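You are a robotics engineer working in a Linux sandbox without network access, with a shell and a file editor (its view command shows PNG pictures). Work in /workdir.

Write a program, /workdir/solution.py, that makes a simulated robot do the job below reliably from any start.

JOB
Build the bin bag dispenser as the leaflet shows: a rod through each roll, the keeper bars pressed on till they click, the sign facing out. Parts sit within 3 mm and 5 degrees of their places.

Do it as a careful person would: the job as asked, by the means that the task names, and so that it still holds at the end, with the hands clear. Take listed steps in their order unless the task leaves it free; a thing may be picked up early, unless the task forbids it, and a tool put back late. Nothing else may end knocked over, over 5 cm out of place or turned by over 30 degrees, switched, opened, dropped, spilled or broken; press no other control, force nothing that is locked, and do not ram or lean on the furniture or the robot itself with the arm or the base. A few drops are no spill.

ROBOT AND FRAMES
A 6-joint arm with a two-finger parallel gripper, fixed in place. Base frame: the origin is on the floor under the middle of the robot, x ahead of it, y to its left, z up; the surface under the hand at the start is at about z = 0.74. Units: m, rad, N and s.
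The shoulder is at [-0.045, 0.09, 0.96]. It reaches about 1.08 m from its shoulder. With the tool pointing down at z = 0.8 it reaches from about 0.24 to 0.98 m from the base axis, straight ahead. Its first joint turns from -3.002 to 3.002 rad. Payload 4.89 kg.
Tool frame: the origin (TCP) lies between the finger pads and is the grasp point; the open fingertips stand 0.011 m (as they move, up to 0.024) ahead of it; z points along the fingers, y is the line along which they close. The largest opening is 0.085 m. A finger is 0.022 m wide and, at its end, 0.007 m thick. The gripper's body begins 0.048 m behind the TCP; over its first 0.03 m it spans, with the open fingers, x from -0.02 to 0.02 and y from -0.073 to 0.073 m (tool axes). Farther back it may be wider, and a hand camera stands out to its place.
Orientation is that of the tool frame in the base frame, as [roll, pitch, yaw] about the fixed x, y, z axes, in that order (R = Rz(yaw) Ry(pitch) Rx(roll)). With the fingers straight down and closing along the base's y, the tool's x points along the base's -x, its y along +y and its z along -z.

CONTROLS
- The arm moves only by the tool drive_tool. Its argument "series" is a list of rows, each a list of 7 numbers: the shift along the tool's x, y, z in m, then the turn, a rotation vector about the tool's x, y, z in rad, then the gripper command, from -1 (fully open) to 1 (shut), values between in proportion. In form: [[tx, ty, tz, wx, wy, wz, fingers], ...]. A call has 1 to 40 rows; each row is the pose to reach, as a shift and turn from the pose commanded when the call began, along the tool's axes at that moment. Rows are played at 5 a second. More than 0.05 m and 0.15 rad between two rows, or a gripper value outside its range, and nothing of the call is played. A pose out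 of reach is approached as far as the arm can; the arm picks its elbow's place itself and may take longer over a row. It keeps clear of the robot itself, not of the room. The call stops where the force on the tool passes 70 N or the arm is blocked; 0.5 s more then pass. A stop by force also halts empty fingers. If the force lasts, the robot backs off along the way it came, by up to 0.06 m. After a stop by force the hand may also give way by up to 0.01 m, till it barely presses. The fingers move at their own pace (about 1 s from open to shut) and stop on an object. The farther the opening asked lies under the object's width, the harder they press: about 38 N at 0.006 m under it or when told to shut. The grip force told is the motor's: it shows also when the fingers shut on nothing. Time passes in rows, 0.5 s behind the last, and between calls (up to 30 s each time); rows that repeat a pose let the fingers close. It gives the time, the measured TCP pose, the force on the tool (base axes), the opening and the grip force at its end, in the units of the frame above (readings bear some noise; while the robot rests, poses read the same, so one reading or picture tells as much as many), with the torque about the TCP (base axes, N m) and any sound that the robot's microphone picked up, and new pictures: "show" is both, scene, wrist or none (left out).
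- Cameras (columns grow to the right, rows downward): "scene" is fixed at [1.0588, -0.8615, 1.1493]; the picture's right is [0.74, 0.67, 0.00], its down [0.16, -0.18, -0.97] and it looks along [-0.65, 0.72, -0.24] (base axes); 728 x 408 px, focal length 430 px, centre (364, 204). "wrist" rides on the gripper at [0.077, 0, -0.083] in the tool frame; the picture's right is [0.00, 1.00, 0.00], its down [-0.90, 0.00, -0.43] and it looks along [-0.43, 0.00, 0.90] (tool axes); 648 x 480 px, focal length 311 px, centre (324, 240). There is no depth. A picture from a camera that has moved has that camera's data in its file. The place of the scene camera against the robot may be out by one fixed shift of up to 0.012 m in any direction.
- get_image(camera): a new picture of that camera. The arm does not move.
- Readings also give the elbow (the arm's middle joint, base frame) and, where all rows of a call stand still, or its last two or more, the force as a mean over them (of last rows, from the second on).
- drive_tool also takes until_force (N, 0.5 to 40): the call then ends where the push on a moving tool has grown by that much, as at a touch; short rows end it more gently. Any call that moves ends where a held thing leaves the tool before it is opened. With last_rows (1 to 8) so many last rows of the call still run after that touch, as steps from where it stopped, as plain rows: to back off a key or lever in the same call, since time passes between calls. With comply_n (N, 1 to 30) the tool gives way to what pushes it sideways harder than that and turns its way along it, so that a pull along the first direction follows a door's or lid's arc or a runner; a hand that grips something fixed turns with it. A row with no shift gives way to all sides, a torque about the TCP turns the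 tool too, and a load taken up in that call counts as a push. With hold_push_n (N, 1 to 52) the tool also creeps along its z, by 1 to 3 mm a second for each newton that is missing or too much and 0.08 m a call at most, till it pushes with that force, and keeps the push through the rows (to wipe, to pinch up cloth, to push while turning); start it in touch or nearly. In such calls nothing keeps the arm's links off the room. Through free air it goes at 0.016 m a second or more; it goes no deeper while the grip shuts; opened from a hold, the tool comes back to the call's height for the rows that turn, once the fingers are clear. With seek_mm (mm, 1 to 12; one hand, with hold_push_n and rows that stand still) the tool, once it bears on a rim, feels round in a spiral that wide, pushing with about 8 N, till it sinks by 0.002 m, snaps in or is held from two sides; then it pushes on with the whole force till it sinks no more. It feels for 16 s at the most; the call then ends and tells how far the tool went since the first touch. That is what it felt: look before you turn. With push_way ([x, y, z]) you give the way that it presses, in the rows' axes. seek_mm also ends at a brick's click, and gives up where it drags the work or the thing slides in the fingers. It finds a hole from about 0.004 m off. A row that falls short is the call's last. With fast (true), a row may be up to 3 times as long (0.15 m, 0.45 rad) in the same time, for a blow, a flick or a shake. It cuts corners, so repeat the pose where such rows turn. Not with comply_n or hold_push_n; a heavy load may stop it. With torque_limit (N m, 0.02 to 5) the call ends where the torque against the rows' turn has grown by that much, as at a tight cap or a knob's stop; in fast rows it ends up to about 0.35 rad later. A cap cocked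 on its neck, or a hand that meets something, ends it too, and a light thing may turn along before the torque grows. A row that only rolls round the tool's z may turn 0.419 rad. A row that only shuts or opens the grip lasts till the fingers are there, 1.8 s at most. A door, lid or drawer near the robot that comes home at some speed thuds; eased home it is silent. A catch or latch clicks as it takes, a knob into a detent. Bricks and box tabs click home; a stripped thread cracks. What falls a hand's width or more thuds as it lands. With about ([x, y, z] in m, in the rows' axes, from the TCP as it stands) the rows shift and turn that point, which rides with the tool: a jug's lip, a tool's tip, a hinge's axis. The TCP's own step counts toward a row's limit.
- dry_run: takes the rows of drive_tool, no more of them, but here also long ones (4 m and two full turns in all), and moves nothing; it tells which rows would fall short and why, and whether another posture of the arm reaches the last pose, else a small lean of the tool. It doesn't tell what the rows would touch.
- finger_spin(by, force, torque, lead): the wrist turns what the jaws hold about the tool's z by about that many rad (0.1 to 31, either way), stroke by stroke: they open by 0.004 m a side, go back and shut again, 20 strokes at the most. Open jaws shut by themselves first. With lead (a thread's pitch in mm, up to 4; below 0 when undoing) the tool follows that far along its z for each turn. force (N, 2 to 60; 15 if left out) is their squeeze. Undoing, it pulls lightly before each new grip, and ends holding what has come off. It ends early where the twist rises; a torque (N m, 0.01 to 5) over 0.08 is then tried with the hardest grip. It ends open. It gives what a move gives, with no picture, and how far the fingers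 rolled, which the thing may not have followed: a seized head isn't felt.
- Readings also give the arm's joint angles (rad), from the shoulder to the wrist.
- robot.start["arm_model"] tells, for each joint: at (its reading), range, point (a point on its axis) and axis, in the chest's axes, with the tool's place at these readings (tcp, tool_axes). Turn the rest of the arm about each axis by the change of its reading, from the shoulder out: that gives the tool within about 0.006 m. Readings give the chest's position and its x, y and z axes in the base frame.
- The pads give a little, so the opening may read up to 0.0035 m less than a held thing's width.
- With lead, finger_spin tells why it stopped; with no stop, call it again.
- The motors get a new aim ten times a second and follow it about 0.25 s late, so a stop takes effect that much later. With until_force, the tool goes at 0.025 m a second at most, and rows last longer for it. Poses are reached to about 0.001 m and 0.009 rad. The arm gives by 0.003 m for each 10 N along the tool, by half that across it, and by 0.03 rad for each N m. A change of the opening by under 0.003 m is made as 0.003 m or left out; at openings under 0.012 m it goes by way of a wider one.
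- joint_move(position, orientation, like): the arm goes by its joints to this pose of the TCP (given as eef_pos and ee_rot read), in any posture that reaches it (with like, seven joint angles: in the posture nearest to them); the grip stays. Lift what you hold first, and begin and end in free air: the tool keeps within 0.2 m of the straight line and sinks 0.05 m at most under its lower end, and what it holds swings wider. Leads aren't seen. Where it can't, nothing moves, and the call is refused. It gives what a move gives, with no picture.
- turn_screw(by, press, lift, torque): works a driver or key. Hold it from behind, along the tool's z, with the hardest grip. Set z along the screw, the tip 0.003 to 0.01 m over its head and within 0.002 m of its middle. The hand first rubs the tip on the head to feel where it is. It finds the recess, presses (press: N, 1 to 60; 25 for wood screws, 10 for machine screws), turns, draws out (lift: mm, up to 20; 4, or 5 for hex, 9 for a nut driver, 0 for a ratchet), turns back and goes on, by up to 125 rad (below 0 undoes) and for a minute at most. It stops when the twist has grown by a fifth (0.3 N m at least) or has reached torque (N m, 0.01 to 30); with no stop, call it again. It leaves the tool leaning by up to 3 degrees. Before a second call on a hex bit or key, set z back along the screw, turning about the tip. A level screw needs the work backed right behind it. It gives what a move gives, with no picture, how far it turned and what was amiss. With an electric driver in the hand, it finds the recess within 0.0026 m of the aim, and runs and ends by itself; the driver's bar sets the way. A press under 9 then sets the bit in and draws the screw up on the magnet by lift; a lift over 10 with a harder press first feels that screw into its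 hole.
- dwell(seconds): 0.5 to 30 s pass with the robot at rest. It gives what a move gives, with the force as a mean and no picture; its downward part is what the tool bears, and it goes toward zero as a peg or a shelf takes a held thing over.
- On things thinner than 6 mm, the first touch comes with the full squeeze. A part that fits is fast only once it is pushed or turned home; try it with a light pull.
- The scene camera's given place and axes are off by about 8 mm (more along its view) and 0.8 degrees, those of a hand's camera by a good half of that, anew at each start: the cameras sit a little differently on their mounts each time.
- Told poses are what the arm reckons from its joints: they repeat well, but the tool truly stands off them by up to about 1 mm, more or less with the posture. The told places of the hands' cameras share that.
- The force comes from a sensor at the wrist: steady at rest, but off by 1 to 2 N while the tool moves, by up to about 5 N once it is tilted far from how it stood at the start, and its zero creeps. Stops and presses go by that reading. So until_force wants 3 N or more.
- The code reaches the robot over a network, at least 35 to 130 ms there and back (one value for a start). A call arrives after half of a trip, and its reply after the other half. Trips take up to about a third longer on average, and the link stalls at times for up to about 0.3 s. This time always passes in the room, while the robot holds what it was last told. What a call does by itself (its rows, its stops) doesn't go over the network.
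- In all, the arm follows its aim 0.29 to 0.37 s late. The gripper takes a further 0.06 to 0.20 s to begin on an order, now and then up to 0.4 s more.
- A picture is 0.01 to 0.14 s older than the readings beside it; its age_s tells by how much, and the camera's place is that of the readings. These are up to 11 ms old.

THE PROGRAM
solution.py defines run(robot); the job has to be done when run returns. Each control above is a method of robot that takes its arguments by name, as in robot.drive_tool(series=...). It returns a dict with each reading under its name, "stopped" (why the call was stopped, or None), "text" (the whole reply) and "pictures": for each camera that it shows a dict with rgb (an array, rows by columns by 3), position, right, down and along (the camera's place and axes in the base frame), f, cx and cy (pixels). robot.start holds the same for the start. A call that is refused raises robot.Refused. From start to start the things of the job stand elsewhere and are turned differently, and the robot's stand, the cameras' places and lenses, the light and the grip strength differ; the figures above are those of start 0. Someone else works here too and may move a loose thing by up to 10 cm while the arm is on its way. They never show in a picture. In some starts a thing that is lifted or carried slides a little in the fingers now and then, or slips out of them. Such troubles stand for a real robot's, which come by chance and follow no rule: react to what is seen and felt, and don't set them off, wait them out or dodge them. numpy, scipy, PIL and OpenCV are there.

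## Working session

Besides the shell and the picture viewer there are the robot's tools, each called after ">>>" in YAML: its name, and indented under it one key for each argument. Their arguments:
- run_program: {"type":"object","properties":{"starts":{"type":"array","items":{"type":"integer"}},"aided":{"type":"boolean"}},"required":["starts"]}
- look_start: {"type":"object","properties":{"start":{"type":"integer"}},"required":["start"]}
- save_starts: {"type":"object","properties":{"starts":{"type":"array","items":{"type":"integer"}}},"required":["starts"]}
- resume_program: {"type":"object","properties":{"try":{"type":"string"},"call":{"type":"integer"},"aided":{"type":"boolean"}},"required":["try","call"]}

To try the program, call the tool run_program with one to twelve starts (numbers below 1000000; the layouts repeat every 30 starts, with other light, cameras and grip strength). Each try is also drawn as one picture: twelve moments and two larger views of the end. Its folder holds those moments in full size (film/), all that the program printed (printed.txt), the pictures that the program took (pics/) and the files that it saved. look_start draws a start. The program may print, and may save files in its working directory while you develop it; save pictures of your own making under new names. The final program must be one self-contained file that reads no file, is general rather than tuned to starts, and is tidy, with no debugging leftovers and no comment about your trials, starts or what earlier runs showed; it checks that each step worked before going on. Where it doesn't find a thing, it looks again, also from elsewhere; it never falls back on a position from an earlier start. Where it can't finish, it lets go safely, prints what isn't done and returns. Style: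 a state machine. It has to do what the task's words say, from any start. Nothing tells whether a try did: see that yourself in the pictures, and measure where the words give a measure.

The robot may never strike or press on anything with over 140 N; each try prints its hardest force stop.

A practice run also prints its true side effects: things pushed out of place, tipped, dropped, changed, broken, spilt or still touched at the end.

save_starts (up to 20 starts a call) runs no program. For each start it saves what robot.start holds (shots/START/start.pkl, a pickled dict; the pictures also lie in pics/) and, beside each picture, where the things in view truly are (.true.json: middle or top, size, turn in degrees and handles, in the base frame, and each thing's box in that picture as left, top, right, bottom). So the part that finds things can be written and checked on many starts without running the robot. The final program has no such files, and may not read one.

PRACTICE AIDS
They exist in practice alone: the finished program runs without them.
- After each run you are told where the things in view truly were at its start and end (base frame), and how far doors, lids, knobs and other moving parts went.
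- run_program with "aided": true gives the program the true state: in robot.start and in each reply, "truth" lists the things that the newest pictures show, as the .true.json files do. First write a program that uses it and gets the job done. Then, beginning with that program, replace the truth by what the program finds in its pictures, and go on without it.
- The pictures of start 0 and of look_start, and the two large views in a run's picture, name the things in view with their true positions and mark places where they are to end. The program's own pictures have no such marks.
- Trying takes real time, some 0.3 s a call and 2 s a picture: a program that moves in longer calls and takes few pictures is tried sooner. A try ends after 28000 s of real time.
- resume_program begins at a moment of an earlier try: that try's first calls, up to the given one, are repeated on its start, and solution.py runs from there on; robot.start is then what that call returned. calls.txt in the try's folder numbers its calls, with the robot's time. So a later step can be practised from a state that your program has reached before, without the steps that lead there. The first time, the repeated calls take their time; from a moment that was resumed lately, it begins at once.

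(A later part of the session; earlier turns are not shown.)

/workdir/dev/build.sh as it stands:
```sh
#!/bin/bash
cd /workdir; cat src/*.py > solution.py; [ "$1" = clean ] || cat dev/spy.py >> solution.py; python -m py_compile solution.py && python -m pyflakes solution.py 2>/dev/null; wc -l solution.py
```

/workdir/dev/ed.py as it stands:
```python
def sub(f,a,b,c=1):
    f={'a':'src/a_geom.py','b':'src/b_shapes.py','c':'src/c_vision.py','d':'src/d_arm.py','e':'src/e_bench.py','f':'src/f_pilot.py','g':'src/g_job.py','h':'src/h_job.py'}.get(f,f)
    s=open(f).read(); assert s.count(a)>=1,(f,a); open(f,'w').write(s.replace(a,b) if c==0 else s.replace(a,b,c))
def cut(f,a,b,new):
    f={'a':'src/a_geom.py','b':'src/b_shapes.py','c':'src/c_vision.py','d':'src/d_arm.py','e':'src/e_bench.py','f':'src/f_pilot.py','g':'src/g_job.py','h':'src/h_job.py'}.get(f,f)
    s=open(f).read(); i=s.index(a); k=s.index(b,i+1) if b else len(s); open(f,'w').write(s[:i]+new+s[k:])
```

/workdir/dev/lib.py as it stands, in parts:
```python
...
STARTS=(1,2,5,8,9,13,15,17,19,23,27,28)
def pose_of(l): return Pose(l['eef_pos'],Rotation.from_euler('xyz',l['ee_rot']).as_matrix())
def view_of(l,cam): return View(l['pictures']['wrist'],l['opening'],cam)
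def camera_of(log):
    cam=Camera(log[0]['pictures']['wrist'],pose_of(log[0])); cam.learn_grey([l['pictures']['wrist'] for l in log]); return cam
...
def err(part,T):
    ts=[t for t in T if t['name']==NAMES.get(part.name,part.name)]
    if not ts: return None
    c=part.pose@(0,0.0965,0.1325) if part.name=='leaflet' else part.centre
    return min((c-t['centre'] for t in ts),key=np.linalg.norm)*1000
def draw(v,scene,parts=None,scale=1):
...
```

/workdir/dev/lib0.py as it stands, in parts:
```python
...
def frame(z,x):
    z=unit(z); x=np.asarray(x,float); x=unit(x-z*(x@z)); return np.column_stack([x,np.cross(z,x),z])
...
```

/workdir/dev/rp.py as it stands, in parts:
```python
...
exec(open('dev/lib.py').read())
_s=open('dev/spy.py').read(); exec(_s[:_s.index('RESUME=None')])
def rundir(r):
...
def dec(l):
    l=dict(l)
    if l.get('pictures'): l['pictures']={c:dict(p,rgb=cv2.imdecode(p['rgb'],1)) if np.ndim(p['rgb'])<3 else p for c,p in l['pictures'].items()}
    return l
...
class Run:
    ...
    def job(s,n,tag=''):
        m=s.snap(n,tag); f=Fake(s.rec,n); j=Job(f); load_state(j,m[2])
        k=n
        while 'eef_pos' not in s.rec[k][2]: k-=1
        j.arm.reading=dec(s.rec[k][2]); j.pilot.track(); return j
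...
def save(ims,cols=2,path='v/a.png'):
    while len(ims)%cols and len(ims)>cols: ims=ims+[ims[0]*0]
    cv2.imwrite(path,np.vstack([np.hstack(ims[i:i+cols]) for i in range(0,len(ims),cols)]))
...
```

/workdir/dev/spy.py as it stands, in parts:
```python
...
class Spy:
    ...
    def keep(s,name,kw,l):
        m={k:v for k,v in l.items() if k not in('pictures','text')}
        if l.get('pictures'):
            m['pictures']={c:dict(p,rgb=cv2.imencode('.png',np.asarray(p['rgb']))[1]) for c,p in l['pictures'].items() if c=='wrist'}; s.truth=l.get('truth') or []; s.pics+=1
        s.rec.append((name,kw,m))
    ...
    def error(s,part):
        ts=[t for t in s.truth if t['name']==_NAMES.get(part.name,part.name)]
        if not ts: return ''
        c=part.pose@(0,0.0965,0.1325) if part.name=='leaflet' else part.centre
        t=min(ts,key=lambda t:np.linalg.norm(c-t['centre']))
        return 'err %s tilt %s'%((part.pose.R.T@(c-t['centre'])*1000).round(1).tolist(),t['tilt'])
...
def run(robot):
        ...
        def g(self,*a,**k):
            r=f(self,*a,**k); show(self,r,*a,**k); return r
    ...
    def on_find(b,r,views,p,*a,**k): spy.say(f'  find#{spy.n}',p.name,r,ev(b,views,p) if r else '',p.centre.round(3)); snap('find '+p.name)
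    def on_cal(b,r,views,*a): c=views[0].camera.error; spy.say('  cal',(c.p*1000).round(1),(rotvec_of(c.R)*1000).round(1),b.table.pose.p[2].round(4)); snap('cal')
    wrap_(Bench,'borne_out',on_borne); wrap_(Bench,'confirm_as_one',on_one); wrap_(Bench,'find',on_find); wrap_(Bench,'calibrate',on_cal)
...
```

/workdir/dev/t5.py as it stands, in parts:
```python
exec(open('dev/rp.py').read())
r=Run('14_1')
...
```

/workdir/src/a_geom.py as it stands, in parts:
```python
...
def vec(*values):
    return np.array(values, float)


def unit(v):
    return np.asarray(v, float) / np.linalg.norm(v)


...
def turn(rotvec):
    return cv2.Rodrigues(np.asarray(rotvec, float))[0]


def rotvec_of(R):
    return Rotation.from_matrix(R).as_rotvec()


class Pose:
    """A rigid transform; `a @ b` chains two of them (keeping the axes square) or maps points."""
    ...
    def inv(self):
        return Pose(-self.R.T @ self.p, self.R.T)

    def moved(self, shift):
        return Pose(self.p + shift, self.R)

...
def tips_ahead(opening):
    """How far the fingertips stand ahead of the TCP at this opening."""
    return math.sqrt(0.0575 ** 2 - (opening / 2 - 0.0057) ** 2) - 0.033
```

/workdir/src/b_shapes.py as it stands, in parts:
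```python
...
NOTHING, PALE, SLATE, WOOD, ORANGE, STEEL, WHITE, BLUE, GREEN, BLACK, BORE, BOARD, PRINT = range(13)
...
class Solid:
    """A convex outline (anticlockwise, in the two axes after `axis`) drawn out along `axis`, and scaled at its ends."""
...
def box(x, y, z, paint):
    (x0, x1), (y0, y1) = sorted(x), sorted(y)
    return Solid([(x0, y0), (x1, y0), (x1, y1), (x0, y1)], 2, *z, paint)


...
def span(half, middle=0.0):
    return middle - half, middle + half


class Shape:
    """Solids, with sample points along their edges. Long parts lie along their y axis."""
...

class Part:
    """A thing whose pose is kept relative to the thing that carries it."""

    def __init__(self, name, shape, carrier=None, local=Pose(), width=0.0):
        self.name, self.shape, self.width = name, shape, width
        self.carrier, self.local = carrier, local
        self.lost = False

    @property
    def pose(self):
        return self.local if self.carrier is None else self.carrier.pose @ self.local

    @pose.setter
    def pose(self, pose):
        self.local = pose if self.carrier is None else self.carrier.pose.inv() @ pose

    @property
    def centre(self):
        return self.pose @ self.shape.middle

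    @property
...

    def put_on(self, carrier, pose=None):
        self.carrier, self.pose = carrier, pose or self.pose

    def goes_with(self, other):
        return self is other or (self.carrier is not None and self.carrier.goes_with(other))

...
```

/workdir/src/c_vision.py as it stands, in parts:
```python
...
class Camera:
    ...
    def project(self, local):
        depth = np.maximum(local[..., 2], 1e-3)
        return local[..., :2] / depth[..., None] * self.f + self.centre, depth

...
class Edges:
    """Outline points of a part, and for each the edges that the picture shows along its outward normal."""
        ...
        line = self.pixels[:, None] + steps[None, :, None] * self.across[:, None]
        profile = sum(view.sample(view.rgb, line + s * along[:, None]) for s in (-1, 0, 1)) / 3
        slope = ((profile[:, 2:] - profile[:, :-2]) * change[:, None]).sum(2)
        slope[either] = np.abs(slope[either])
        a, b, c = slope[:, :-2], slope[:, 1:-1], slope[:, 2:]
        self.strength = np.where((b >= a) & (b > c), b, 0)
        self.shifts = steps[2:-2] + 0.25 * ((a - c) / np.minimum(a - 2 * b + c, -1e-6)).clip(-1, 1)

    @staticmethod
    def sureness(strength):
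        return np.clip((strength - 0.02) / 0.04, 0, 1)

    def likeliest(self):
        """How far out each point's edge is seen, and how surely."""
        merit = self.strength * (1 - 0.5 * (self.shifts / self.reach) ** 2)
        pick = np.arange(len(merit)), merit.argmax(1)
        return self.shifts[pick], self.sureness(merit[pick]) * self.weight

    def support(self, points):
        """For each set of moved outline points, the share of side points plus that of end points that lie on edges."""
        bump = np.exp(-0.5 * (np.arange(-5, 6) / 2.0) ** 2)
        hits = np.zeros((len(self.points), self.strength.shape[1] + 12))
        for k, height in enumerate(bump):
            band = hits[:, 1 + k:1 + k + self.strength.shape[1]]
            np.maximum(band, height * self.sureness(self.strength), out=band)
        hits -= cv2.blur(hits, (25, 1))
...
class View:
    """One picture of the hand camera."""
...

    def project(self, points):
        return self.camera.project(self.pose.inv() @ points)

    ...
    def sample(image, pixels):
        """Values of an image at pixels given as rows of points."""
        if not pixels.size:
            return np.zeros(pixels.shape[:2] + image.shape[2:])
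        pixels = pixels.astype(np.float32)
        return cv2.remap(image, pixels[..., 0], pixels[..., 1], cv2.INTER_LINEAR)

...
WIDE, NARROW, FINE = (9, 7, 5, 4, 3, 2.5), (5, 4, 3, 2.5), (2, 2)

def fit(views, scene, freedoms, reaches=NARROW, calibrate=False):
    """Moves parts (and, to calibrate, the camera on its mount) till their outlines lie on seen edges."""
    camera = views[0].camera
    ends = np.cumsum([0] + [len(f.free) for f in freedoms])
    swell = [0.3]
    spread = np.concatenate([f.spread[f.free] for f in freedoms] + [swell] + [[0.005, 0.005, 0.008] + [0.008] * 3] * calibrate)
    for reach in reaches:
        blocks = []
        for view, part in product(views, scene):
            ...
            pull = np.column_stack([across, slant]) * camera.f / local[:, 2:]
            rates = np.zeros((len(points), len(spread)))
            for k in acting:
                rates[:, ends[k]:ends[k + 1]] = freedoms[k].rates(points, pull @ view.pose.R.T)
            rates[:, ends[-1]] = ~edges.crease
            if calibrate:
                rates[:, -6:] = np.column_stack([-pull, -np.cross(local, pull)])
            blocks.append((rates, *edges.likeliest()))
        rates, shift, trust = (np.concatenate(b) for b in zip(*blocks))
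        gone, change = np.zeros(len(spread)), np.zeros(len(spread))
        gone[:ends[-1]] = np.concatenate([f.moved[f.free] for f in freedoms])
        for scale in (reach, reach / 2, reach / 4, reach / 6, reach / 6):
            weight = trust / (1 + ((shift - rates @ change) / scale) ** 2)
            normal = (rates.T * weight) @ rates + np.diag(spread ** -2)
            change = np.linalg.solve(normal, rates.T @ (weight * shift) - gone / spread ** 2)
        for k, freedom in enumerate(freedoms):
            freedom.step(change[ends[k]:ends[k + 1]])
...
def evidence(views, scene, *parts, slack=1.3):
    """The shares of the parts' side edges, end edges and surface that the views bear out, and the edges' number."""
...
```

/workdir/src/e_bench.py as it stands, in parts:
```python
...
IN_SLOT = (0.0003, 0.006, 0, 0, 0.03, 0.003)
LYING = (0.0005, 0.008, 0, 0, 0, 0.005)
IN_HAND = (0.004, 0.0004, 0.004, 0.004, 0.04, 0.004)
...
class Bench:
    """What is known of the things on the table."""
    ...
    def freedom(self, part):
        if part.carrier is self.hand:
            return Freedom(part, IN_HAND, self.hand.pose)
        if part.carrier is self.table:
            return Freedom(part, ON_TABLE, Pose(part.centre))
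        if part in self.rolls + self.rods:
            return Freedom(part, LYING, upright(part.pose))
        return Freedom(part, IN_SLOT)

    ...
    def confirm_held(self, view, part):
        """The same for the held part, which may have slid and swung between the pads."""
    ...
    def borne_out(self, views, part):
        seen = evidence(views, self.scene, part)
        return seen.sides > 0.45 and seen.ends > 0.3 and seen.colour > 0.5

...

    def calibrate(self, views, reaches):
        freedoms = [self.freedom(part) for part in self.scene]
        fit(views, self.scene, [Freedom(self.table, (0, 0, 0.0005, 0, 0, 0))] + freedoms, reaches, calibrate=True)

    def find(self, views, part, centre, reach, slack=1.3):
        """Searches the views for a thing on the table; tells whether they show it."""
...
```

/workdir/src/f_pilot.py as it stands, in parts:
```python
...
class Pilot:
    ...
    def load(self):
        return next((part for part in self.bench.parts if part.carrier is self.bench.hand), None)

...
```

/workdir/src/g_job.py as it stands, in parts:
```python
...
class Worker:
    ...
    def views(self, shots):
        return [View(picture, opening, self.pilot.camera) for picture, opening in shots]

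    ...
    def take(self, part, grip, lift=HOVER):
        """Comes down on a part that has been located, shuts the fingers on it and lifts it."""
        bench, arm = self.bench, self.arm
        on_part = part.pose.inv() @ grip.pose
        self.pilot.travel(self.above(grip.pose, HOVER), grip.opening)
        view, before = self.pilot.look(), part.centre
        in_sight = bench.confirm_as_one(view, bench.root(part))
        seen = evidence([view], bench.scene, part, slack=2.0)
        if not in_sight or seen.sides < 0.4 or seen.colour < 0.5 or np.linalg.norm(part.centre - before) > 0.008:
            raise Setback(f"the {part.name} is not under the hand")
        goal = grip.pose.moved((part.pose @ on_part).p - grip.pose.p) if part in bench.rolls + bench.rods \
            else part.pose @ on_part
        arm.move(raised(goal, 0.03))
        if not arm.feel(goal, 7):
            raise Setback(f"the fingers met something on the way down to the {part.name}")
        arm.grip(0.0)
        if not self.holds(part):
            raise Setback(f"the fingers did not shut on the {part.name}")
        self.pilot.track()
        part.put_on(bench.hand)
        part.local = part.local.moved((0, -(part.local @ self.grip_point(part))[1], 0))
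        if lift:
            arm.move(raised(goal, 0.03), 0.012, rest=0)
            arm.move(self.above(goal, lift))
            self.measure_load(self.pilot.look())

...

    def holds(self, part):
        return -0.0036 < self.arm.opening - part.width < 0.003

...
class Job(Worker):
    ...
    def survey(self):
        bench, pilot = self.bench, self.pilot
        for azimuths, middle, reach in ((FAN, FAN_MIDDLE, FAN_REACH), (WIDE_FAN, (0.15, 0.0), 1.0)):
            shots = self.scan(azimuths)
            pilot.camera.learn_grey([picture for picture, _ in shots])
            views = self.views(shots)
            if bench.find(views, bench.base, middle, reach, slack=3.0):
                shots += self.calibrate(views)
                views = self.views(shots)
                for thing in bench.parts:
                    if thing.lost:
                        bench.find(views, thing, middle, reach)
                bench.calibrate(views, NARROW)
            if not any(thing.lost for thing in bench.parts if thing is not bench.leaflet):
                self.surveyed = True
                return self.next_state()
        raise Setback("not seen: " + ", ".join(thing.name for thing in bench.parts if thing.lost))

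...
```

View /workdir/v/a.png

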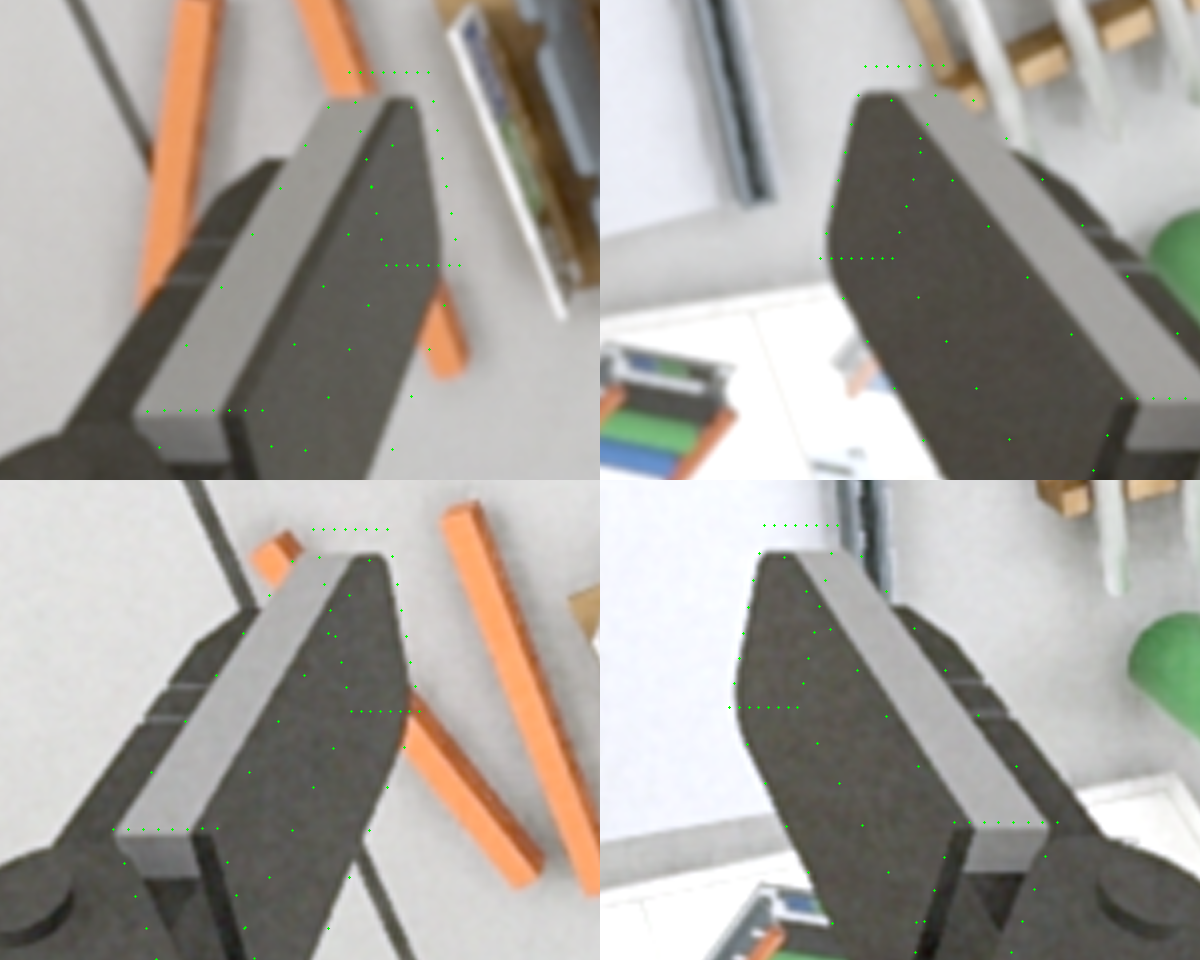

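```bash
cd /workdir; cat dev/t1.py | head -30; ls runs/006_start1/; python - <<'E'
import pickle
l=pickle.load(open('runs/006_start1/log.pkl','rb')); print(len(l),[round(x['opening'],3) for x in l])
E
```

```text
exec(open('dev/lib.py').read())
for s in map(int,sys.argv[1:]):
    log=pickle.load(open(f'runs/006_start{s}/log.pkl','rb')); cam=camera_of(log[:3]); T=truth_of(s,log)
    views=[view_of(l,cam) for l in log]; b=Bench(); row=[]; t0=time.time()
    for p in b.parts:
        if p.lost:
            m=b.find(views[:3],p,(0.45,0.45),0.6,2.5); p.lost=m<0.4; e=err(p,T)
            row.append('%s %.2f/%s'%(p.name[:5],m,'?' if e is None else '%d'%np.linalg.norm(e)))
    print(s,'%.0fs'%(time.time()-t0),' | '.join(row)); t0=time.time()
    roots=[p for p in b.scene if p.carrier is b.table]
    fit(views,b.scene,[Freedom(b.table,(0,0,0.004,0,0,0))]+[b.freedom(p) for p in b.scene],(12,9,7,5,4,3,2.5),True)
    print('   %.0fs'%(time.time()-t0),(cam.error.p*1000).round(1),(rotvec_of(cam.error.R)*1000).round(1),b.table.pose.p[2].round(4),' '.join('%s %s'%(p.name[:4],'?' if err(p,T) is None else '%.1f'%np.linalg.norm(err(p,T)[:2])) for p in b.scene))
    print('   ',' '.join('%s %d/%d/%d'%(p.name[:4],*(np.array(evidence(views,b.scene,p))*100)) for p in b.scene))
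    mont([draw(v,b.scene) for v in views],3,'v/b.png')
calls.txt
film
film.png
log.pkl
pics
printed.txt
solution.py
6 [0.085, 0.085, 0.085, 0.085, 0.085, 0.085]
```

```bash
cd /workdir; cat > dev/t6.py <<'E'
exec(open('dev/rp.py').read())
from scipy.optimize import least_squares
out=[]
for s in STARTS:
    log=pickle.load(open(f'runs/006_start{s}/log.pkl','rb')); cam=camera_of(log[:3]); views=[view_of(l,cam) for l in log]; b=Bench()
    for p in [b.base,b.rack]+b.rolls+b.keepers: b.find(views[:3],p,(0.45,0.45),0.6,2.5)
    b.calibrate(views,(12,)+WIDE); b.calibrate(views,NARROW)
    med=np.median([v.rgb.mean(2) for v in views],axis=0).astype(np.float32); h=log[0]['opening']/2
    T=(cam.mount@cam.error).inv(); res=[]
    for sg in (-1,1):
        row=[]
        for a,bb,out_ in (((0.007,h,0.007),(-0.007,h,0.007),(0,-1,0)),((-0.011,h,0.002),(-0.011,h,-0.02),(0,-1,0)),((0.011,h+0.0007,0.007),(0.011,h+0.0013,0.007),(0,0,1))):
            pts=np.linspace(a,bb,9)*(1,sg,1); d=np.arange(-0.008,0.008,0.0001)
            P=pts[:,None]+d[None,:,None]*np.multiply(out_,(1,sg,1))
            prof=View.sample(med,cam.project(T@P)[0]).mean(0); g=np.gradient(cv2.GaussianBlur(prof,(0,0),2).ravel()); row.append(d[g.argmax()]*1000)
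        res+=row
    out.append(res); print(s,np.round(res,1),(cam.error.p*1000).round(1))
print(np.mean(out,0).round(2),np.std(out,0).round(2))
E
timeout 570 python dev/t6.py
```

```text
1 [ 0.8 -0.2 -0.9  1.3  0.1 -1.1] [-2.1  5.1 -5.3]
2 [ 0.7 -0.7 -0.7  1.6  0.6 -0.9] [ 4.2  0.7 -5.1]
5 [ 0.6 -1.1  1.6  2.7 -0.1  2. ] [-8.6  3.5  3.9]
8 [ 0.7 -0.2 -1.2  0.4 -0.7 -1. ] [ 0.4  3.  -5.3]
9 [ 2.1  0.3  0.5  0.5 -1.2  0.1] [ 0.1 -1.6  6.9]
13 [ 1.4 -0.   0.1  1.  -0.4 -0.4] [-3.4  2.3 -7. ]
15 [ 1.7 -0.2  0.4  2.4  0.3  0.6] [-1.8  4.3 10.3]
17 [ 1.2 -0.5  0.6  1.6 -0.3  1.1] [-0.1 -0.5 -5.6]
19 [ 1.  -0.6  0.8  2.2  0.2  1.4] [ -2.9   3.5 -14.3]
23 [ 1.8 -0.   0.4  0.4 -1.   0.4] [ 5.8  2.1 -8.5]
27 [ 1.7  0.1 -0.2  1.7  0.3 -0.6] [2.  6.3 1.1]
28 [ 1.1 -0.8  0.7  1.9  0.2  0.6] [-0.2 -1.   5.6]
[ 1.23 -0.33  0.17  1.47 -0.17  0.18] [0.48 0.4  0.77 0.75 0.54 0.97]
```

```bash
cd /workdir; python - <<'E'
exec(open('dev/ed.py').read())
sub('b',"class Part:",'''def pads_shape(opening):
    """The dark rubber of the two pads in the tool frame, and the fingers behind it."""
    tip, inner = tips_ahead(opening), opening / 2 + 0.0002
    outline = [(tip - 0.034, -0.011), (tip - 0.004, -0.011), (tip, -0.006), (tip, 0.005), (tip - 0.004, 0.011),
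               (tip - 0.034, 0.011)]
    solids = []
    for s in (-1, 1):
        solids += [Solid(outline, 1, *sorted((s * inner, s * (inner + 0.002))), BLACK),
                   Solid(outline, 1, *sorted((s * (inner + 0.002), s * (inner + 0.007))), PRINT),
                   box(span(0.02), (s * (inner - 0.01), s * (inner + 0.01)), (-0.06, tip - 0.034), PRINT)]
    return Shape(solids)


class Part:''')
cut('c',"def fit(views","        rates, shift, trust = (np",'''def fit(views, scene, freedoms, reaches=NARROW, calibrate=False, fingers=None):
    """Moves parts (and, to calibrate, the camera on its mount) till their outlines lie on seen edges.

    `fingers` is a view in the tool frame whose finger pads then tie the camera to the hand.
    """
    camera = views[0].camera
    ends = np.cumsum([0] + [len(f.free) for f in freedoms])
    swell, mount = [0.3], [0.005, 0.005, 0.008, 0.008, 0.008, 0.008]
    spread = np.concatenate([f.spread[f.free] for f in freedoms] + [swell] + [mount] * calibrate)
    sights = [(view, part, scene, 1) for view, part in product(views, scene)
              if any(part.goes_with(freedom.part) for freedom in freedoms)]
    if fingers:
        pads = Part("pads", pads_shape(fingers.opening))
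        sights.append((fingers, pads, [pads], 20))
    for reach in reaches:
        blocks = []
        for view, part, around, weight in sights:
            edges = Edges(view, part, around, reach)
            local = view.pose.inv() @ edges.points
            slant = -(edges.across * local[:, :2]).sum(1) / local[:, 2]
            pull = np.column_stack([edges.across, slant]) * camera.f / local[:, 2:]
            rates = np.zeros((len(local), len(spread)))
            for k, freedom in enumerate(freedoms):
                if part.goes_with(freedom.part):
                    rates[:, ends[k]:ends[k + 1]] = freedom.rates(edges.points, pull @ view.pose.R.T)
                    rates[:, ends[-1]] = ~edges.crease
            if calibrate:
                rates[:, -6:] = np.column_stack([-pull, -np.cross(local, pull)])
            shift, trust = edges.likeliest()
            blocks.append((rates, shift, trust * weight))
''')
sub('c',"    def project(self, points):\n        return self.camera.project(self.pose","""    @classmethod
    def of_fingers(cls, shots, camera):
        \"\"\"What stays the same in pictures taken at one opening, as a view in the tool frame.\"\"\"
        picture, opening = shots[0]
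        view = cls({**picture, "rgb": np.median([p["rgb"] for p, _ in shots], axis=0)}, opening, camera)
        view.told, view.clear = camera.mount, np.ones_like(view.clear)
        return view

    def project(self, points):
        return self.camera.project(self.pose""")
sub('e',"def calibrate(self, views, reaches):","def calibrate(self, views, reaches, fingers=None):")
sub('e',"reaches, calibrate=True)","reaches, True, fingers)")
sub('g',"bench.calibrate(views, NARROW)","bench.calibrate(views, WIDE[1:], View.of_fingers(shots, pilot.camera))")
sub('g',"""        part.local = part.local.moved((0, -(part.local @ self.grip_point(part))[1], 0))
""","""        part.local = self.squared(part)
""")
cut('g',"    @staticmethod\n    def grip_point","    def holds",'''    @staticmethod
    def squared(part):
        """The pose of a part in the hand once the pads have lined it up between them."""
        R, middle = part.local.R, part.shape.middle
        grip_point = vec(middle[0], part.local.inv().p[1], middle[2])
        for axis in np.argsort(np.abs(R[1]))[:1 if part.round else 2] if not part.round else [1]:
            R = turn(np.cross(R[:, axis], unit(R[:, axis] * (1, 0, 1)))) @ R
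        return Pose((part.local @ grip_point) * (1, 0, 1) - R @ grip_point, R)

''')
sub('g',"for axis in np.argsort(np.abs(R[1]))[:1 if part.round else 2] if not part.round else [1]:","for axis in [1] if part.round else np.argsort(np.abs(R[1]))[:2]:")
sub('b',"    def put_on(self",'''    @property
    def round(self):
        return len(self.shape.solids[0].corners) > 20

    def put_on(self''')
sub('e',"if part in self.rolls + self.rods:","if part.round:")
sub('g',"""if part in bench.rolls + bench.rods \\
            else part.pose @ on_part""","if part.round else part.pose @ on_part")
sub('dev/spy.py',"def on_cal(b,r,views,*a):","def on_cal(b,r,views,*a,**k):")
E
cat > dev/t7.py <<'E'
exec(open('dev/rp.py').read())
ims=[]
for run in ('15_5','15_1',12):
    r=Run(run); j=r.job(24); cam=j.pilot.camera; b=j.bench
    shots=[(dec(r.rec[n][2])['pictures']['wrist'],r.rec[n-1][2]['opening']) for n in range(2,25,2)]
    T=sum((r.rec[n][2]['truth'] for n in range(2,25,2)),[])
    def rep(): print(run,(cam.error.p*1000).round(1),(rotvec_of(cam.error.R)*1000).round(1),b.table.pose.p[2].round(4),[err(p,T)[:2].round(1).tolist() for p in [b.base]+b.rolls+b.keepers])
    rep(); fv=View.of_fingers(shots,cam); b.calibrate(j.views(shots),WIDE[1:],fv); rep()
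    pads=Part('p',pads_shape(fv.opening)); e=Edges(fv,pads,[pads],4); print(e.likeliest()[0].round(1))
    if run=='15_5':
        err_=cam.error; j2=r.job(91); rod=j2.bench.rods[1]; loc=pose_of(r.rec[94][2]).inv()@rod.pose
        for n in (97,102,104):
            j2=r.job(n); j2.pilot.camera.error=err_; v=r.view(n,j2); p=j2.pilot.load; p.local=loc; p.local=j2.squared(p)
            print(np.round(evidence([v],j2.bench.scene,p),2),j2.bench.confirm_held(v,p),np.round(evidence([v],j2.bench.scene,p),2),(p.local.p*1000).round(1),math.degrees(math.asin(p.pose.R[2,1])))
            ims.append(draw(v,j2.bench.scene,[p],2)[100:,550:850])
save(ims,3)
E
python dev/t7.py
```

```text
15_5 [-8.4  3.9  3.5] [2.7 8.  5.1] 0.7401 [[-0.2, -1.4], [-0.1, -1.3], [0.2, -1.1], [-0.0, -1.1], [-0.6, -1.6], [-1.0, -1.1]]
15_5 [-7.7  4.1  3.6] [3.2 6.8 4.7] 0.74 [[-0.2, -1.4], [-0.3, -1.2], [0.2, -1.1], [-0.1, -1.1], [-0.5, -1.5], [-1.0, -1.0]]
[-0.6 -0.2 -0.1 -0.3 -1.1 -1.1 -1.1 -0.   0.7  1.  -0.2 -0.   0.  -0.
 -0.1 -0.1  0.6  0.7  0.8 -0.6 -0.6 -0.6  1.1  2.2  2.1 -0.4]
[ 0.93  1.    0.98 57.  ] True [ 0.96  1.    0.98 56.  ] [-31.4   0.3  33.4] 0.13294571845913672
[ 0.64  0.64  0.9  56.  ] True [ 0.69  0.82  0.9  56.  ] [-31.2  -0.1  32.8] -4.393981766358593
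[ 0.73  0.55  0.89 56.  ] True [ 0.82  0.91  0.92 56.  ] [-31.9   0.1  34.1] -5.591660862404686
15_1 [-1.8  4.8 -4.2] [-1.6  3.8  1.8] 0.7403 [[0.9, 0.3], [0.8, 0.0], [-0.3, 0.7], [-0.1, 0.2], [0.5, 0.3], [0.7, 0.7]]
15_1 [-1.6  4.8 -4.7] [-2.   3.5  1.6] 0.7407 [[0.9, 0.2], [0.7, -0.1], [-0.4, 0.6], [-0.2, 0.1], [0.5, 0.2], [0.7, 0.7]]
[ 0.1  0.   0.3  0.9  0.4 -0.6 -0.6 -0.5  0.6  1.3  1.5 -0.6  0.6  0.5
  0.5  0.9  0.7  0.5 -0.2 -0.2 -0.3  0.9  1.6  1.6 -1. ]
12 [-5.3  1.8 -3. ] [-7.2  0.6 -2.7] 0.7406 [[1.1, -0.4], [1.7, 0.6], [1.8, 0.6], [1.9, 0.1], [2.3, -0.4], [1.0, -0.6]]
12 [-5.5  1.2 -3.5] [-8.6  0.9 -2.4] 0.7409 [[1.2, -0.4], [2.0, 0.3], [1.7, 0.4], [1.9, -0.2], [2.4, -0.6], [1.1, -0.6]]
[ 0.8  0.8  0.9  0.9  0.6 -0.1 -0.2 -0.2  0.9  1.2  1.  -1.4  0.4  0.4
  0.3  0.4  0.7  0.5  0.2 -1.1 -1.  -1.3  0.1  0.6  0.3 -1.6]
```

View /workdir/v/a.png

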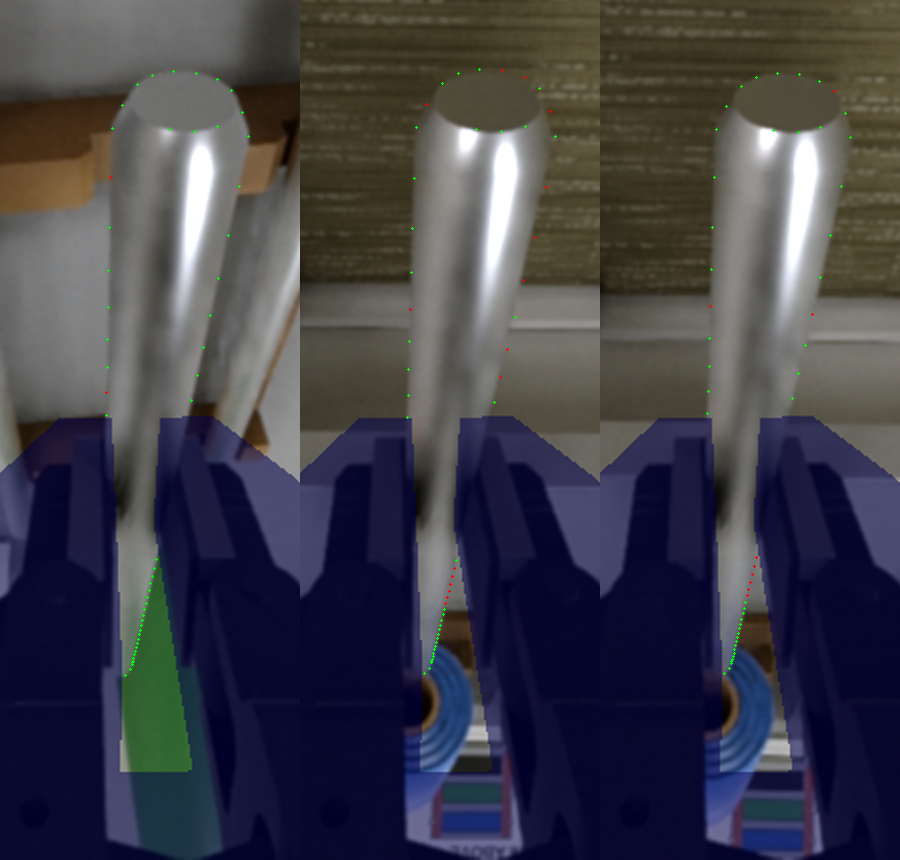

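```bash
cd /workdir; python - <<'E'
exec(open('dev/ed.py').read())
sub('e',"LYING = (0.0005, 0.008, 0, 0, 0, 0.005)","LYING = (0.001, 0.008, 0, 0, 0, 0.01)")
sub('g',"seen = evidence([view], bench.scene, part, slack=2.0)\n        if not in_sight","seen = evidence([view], bench.scene, part, slack=4.0)\n        if not in_sight")
sub('e',"""        seen = evidence(views, self.scene, part)
        return seen.sides > 0.45""","""        seen = evidence(views, self.scene, part, slack=2.0 if part in self.rods else 1.3)
        return seen.sides > 0.45""")
E
dev/build.sh
```

```text
1770 solution.py
```

>>> run_program:
  starts: [1,5]
  aided: true

```text
start 1: the program ran to its end; ended at 646 s after 328 calls; force stops 0; side effects: none; picture: runs/016_start1/film.png
truly, at the start (base frame, m): dispenser base middle [0.573, 0.537, 0.752], turned -49.0 degrees; side plate middle [0.68, 0.407, 0.779], turned -37.0 degrees; side plate middle [0.716, 0.38, 0.779], turned -37.0 degrees; rod middle [0.314, 0.68, 0.76], turned -44.0 degrees; black bag roll middle [0.314, 0.803, 0.822], turned 112.0 degrees; rod middle [0.342, 0.652, 0.76], turned -44.0 degrees; green bag roll middle [0.468, 0.777, 0.822], turned 82.0 degrees; rod middle [0.371, 0.624, 0.76], turned -44.0 degrees; blue bag roll middle [0.211, 0.688, 0.822], turned -38.0 degrees; colour sign middle [0.753, 0.353, 0.764], turned -127.0 degrees; keeper bar middle [0.774, 0.286, 0.748], turned -45.0 degrees; keeper bar middle [0.811, 0.233, 0.748], turned -29.0 degrees; plate rack middle [0.716, 0.38, 0.75], turned -37.0 degrees
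truly, at the end (base frame, m): dispenser base middle [0.573, 0.537, 0.752], turned -49.0 degrees; side plate middle [0.643, 0.472, 0.781], turned -49.0 degrees; side plate middle [0.518, 0.615, 0.781], turned -49.0 degrees; rod middle [0.581, 0.543, 0.796], turned 41.0 degrees; black bag roll middle [0.527, 0.496, 0.792], turned 42.0 degrees; rod middle [0.634, 0.592, 0.796], turned 41.0 degrees; green bag roll middle [0.58, 0.543, 0.792], turned -139.0 degrees; rod middle [0.527, 0.496, 0.796], turned -139.0 degrees; blue bag roll middle [0.634, 0.591, 0.792], turned 41.0 degrees; colour sign middle [0.753, 0.353, 0.764], turned -126.0 degrees; keeper bar middle [0.774, 0.286, 0.748], turned -45.0 degrees; keeper bar middle [0.643, 0.472, 0.816], turned 131.0 degrees; plate rack middle [0.716, 0.38, 0.75], turned -36.0 degrees; dispenser leaflet middle [0.734, 0.732, 0.873], turned -46.0 degrees; rod rest middle [0.343, 0.652, 0.751], turned 46.0 degrees
Setback while trying to press a keeper bar on: the keeper bar did not click
done: ['side plate', 'black roll', 'green roll', 'side plate', 'blue roll']

start 5: the program ran to its end; ended at 223 s after 115 calls; force stops 0; side effects: none; picture: runs/016_start5/film.png
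truly, at the start (base frame, m): dispenser base middle [0.564, 0.43, 0.752], turned -43.0 degrees; side plate middle [0.668, 0.322, 0.779], turned -45.0 degrees; side plate middle [0.7, 0.29, 0.779], turned -45.0 degrees; rod middle [0.368, 0.63, 0.76], turned -33.0 degrees; black bag roll middle [0.254, 0.512, 0.822], turned -140.0 degrees; rod middle [0.402, 0.609, 0.76], turned -33.0 degrees; green bag roll middle [0.496, 0.802, 0.822], turned 87.0 degrees; rod middle [0.436, 0.587, 0.76], turned -33.0 degrees; blue bag roll middle [0.257, 0.698, 0.822], turned -73.0 degrees; colour sign middle [0.732, 0.258, 0.764], turned -135.0 degrees; keeper bar middle [0.781, 0.208, 0.748], turned -48.0 degrees; keeper bar middle [0.841, 0.124, 0.748], turned -75.0 degrees; slide clicker middle [0.124, 0.76, 0.749], turned -49.0 degrees; travel mouse middle [0.039, 0.81, 0.754], turned -40.0 degrees; notepad middle [0.219, 0.849, 0.75], turned -35.0 degrees; rod rest middle [0.403, 0.608, 0.751], turned 57.0 degrees
truly, at the end (base frame, m): dispenser base middle [0.564, 0.43, 0.752], turned -43.0 degrees; side plate middle [0.64, 0.372, 0.781], turned -43.0 degrees; side plate middle [0.502, 0.502, 0.781], turned -43.0 degrees; rod middle [0.368, 0.63, 0.76], turned -33.0 degrees; black bag roll middle [0.254, 0.512, 0.822], turned -140.0 degrees; rod middle [0.624, 0.246, 0.778], turned -45.0 degrees; green bag roll middle [0.496, 0.802, 0.822], turned 87.0 degrees; rod middle [0.436, 0.587, 0.76], turned -33.0 degrees; blue bag roll middle [0.67, 0.292, 0.782], turned -45.0 degrees; colour sign middle [0.732, 0.258, 0.764], turned -135.0 degrees; keeper bar middle [0.781, 0.208, 0.748], turned -48.0 degrees; keeper bar middle [0.841, 0.124, 0.748], turned -75.0 degrees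; plate rack middle [0.7, 0.29, 0.75], turned -45.0 degrees
Setback while trying to push the rod through the roll: the rod is not under the hand
done: ['side plate', 'side plate']
```

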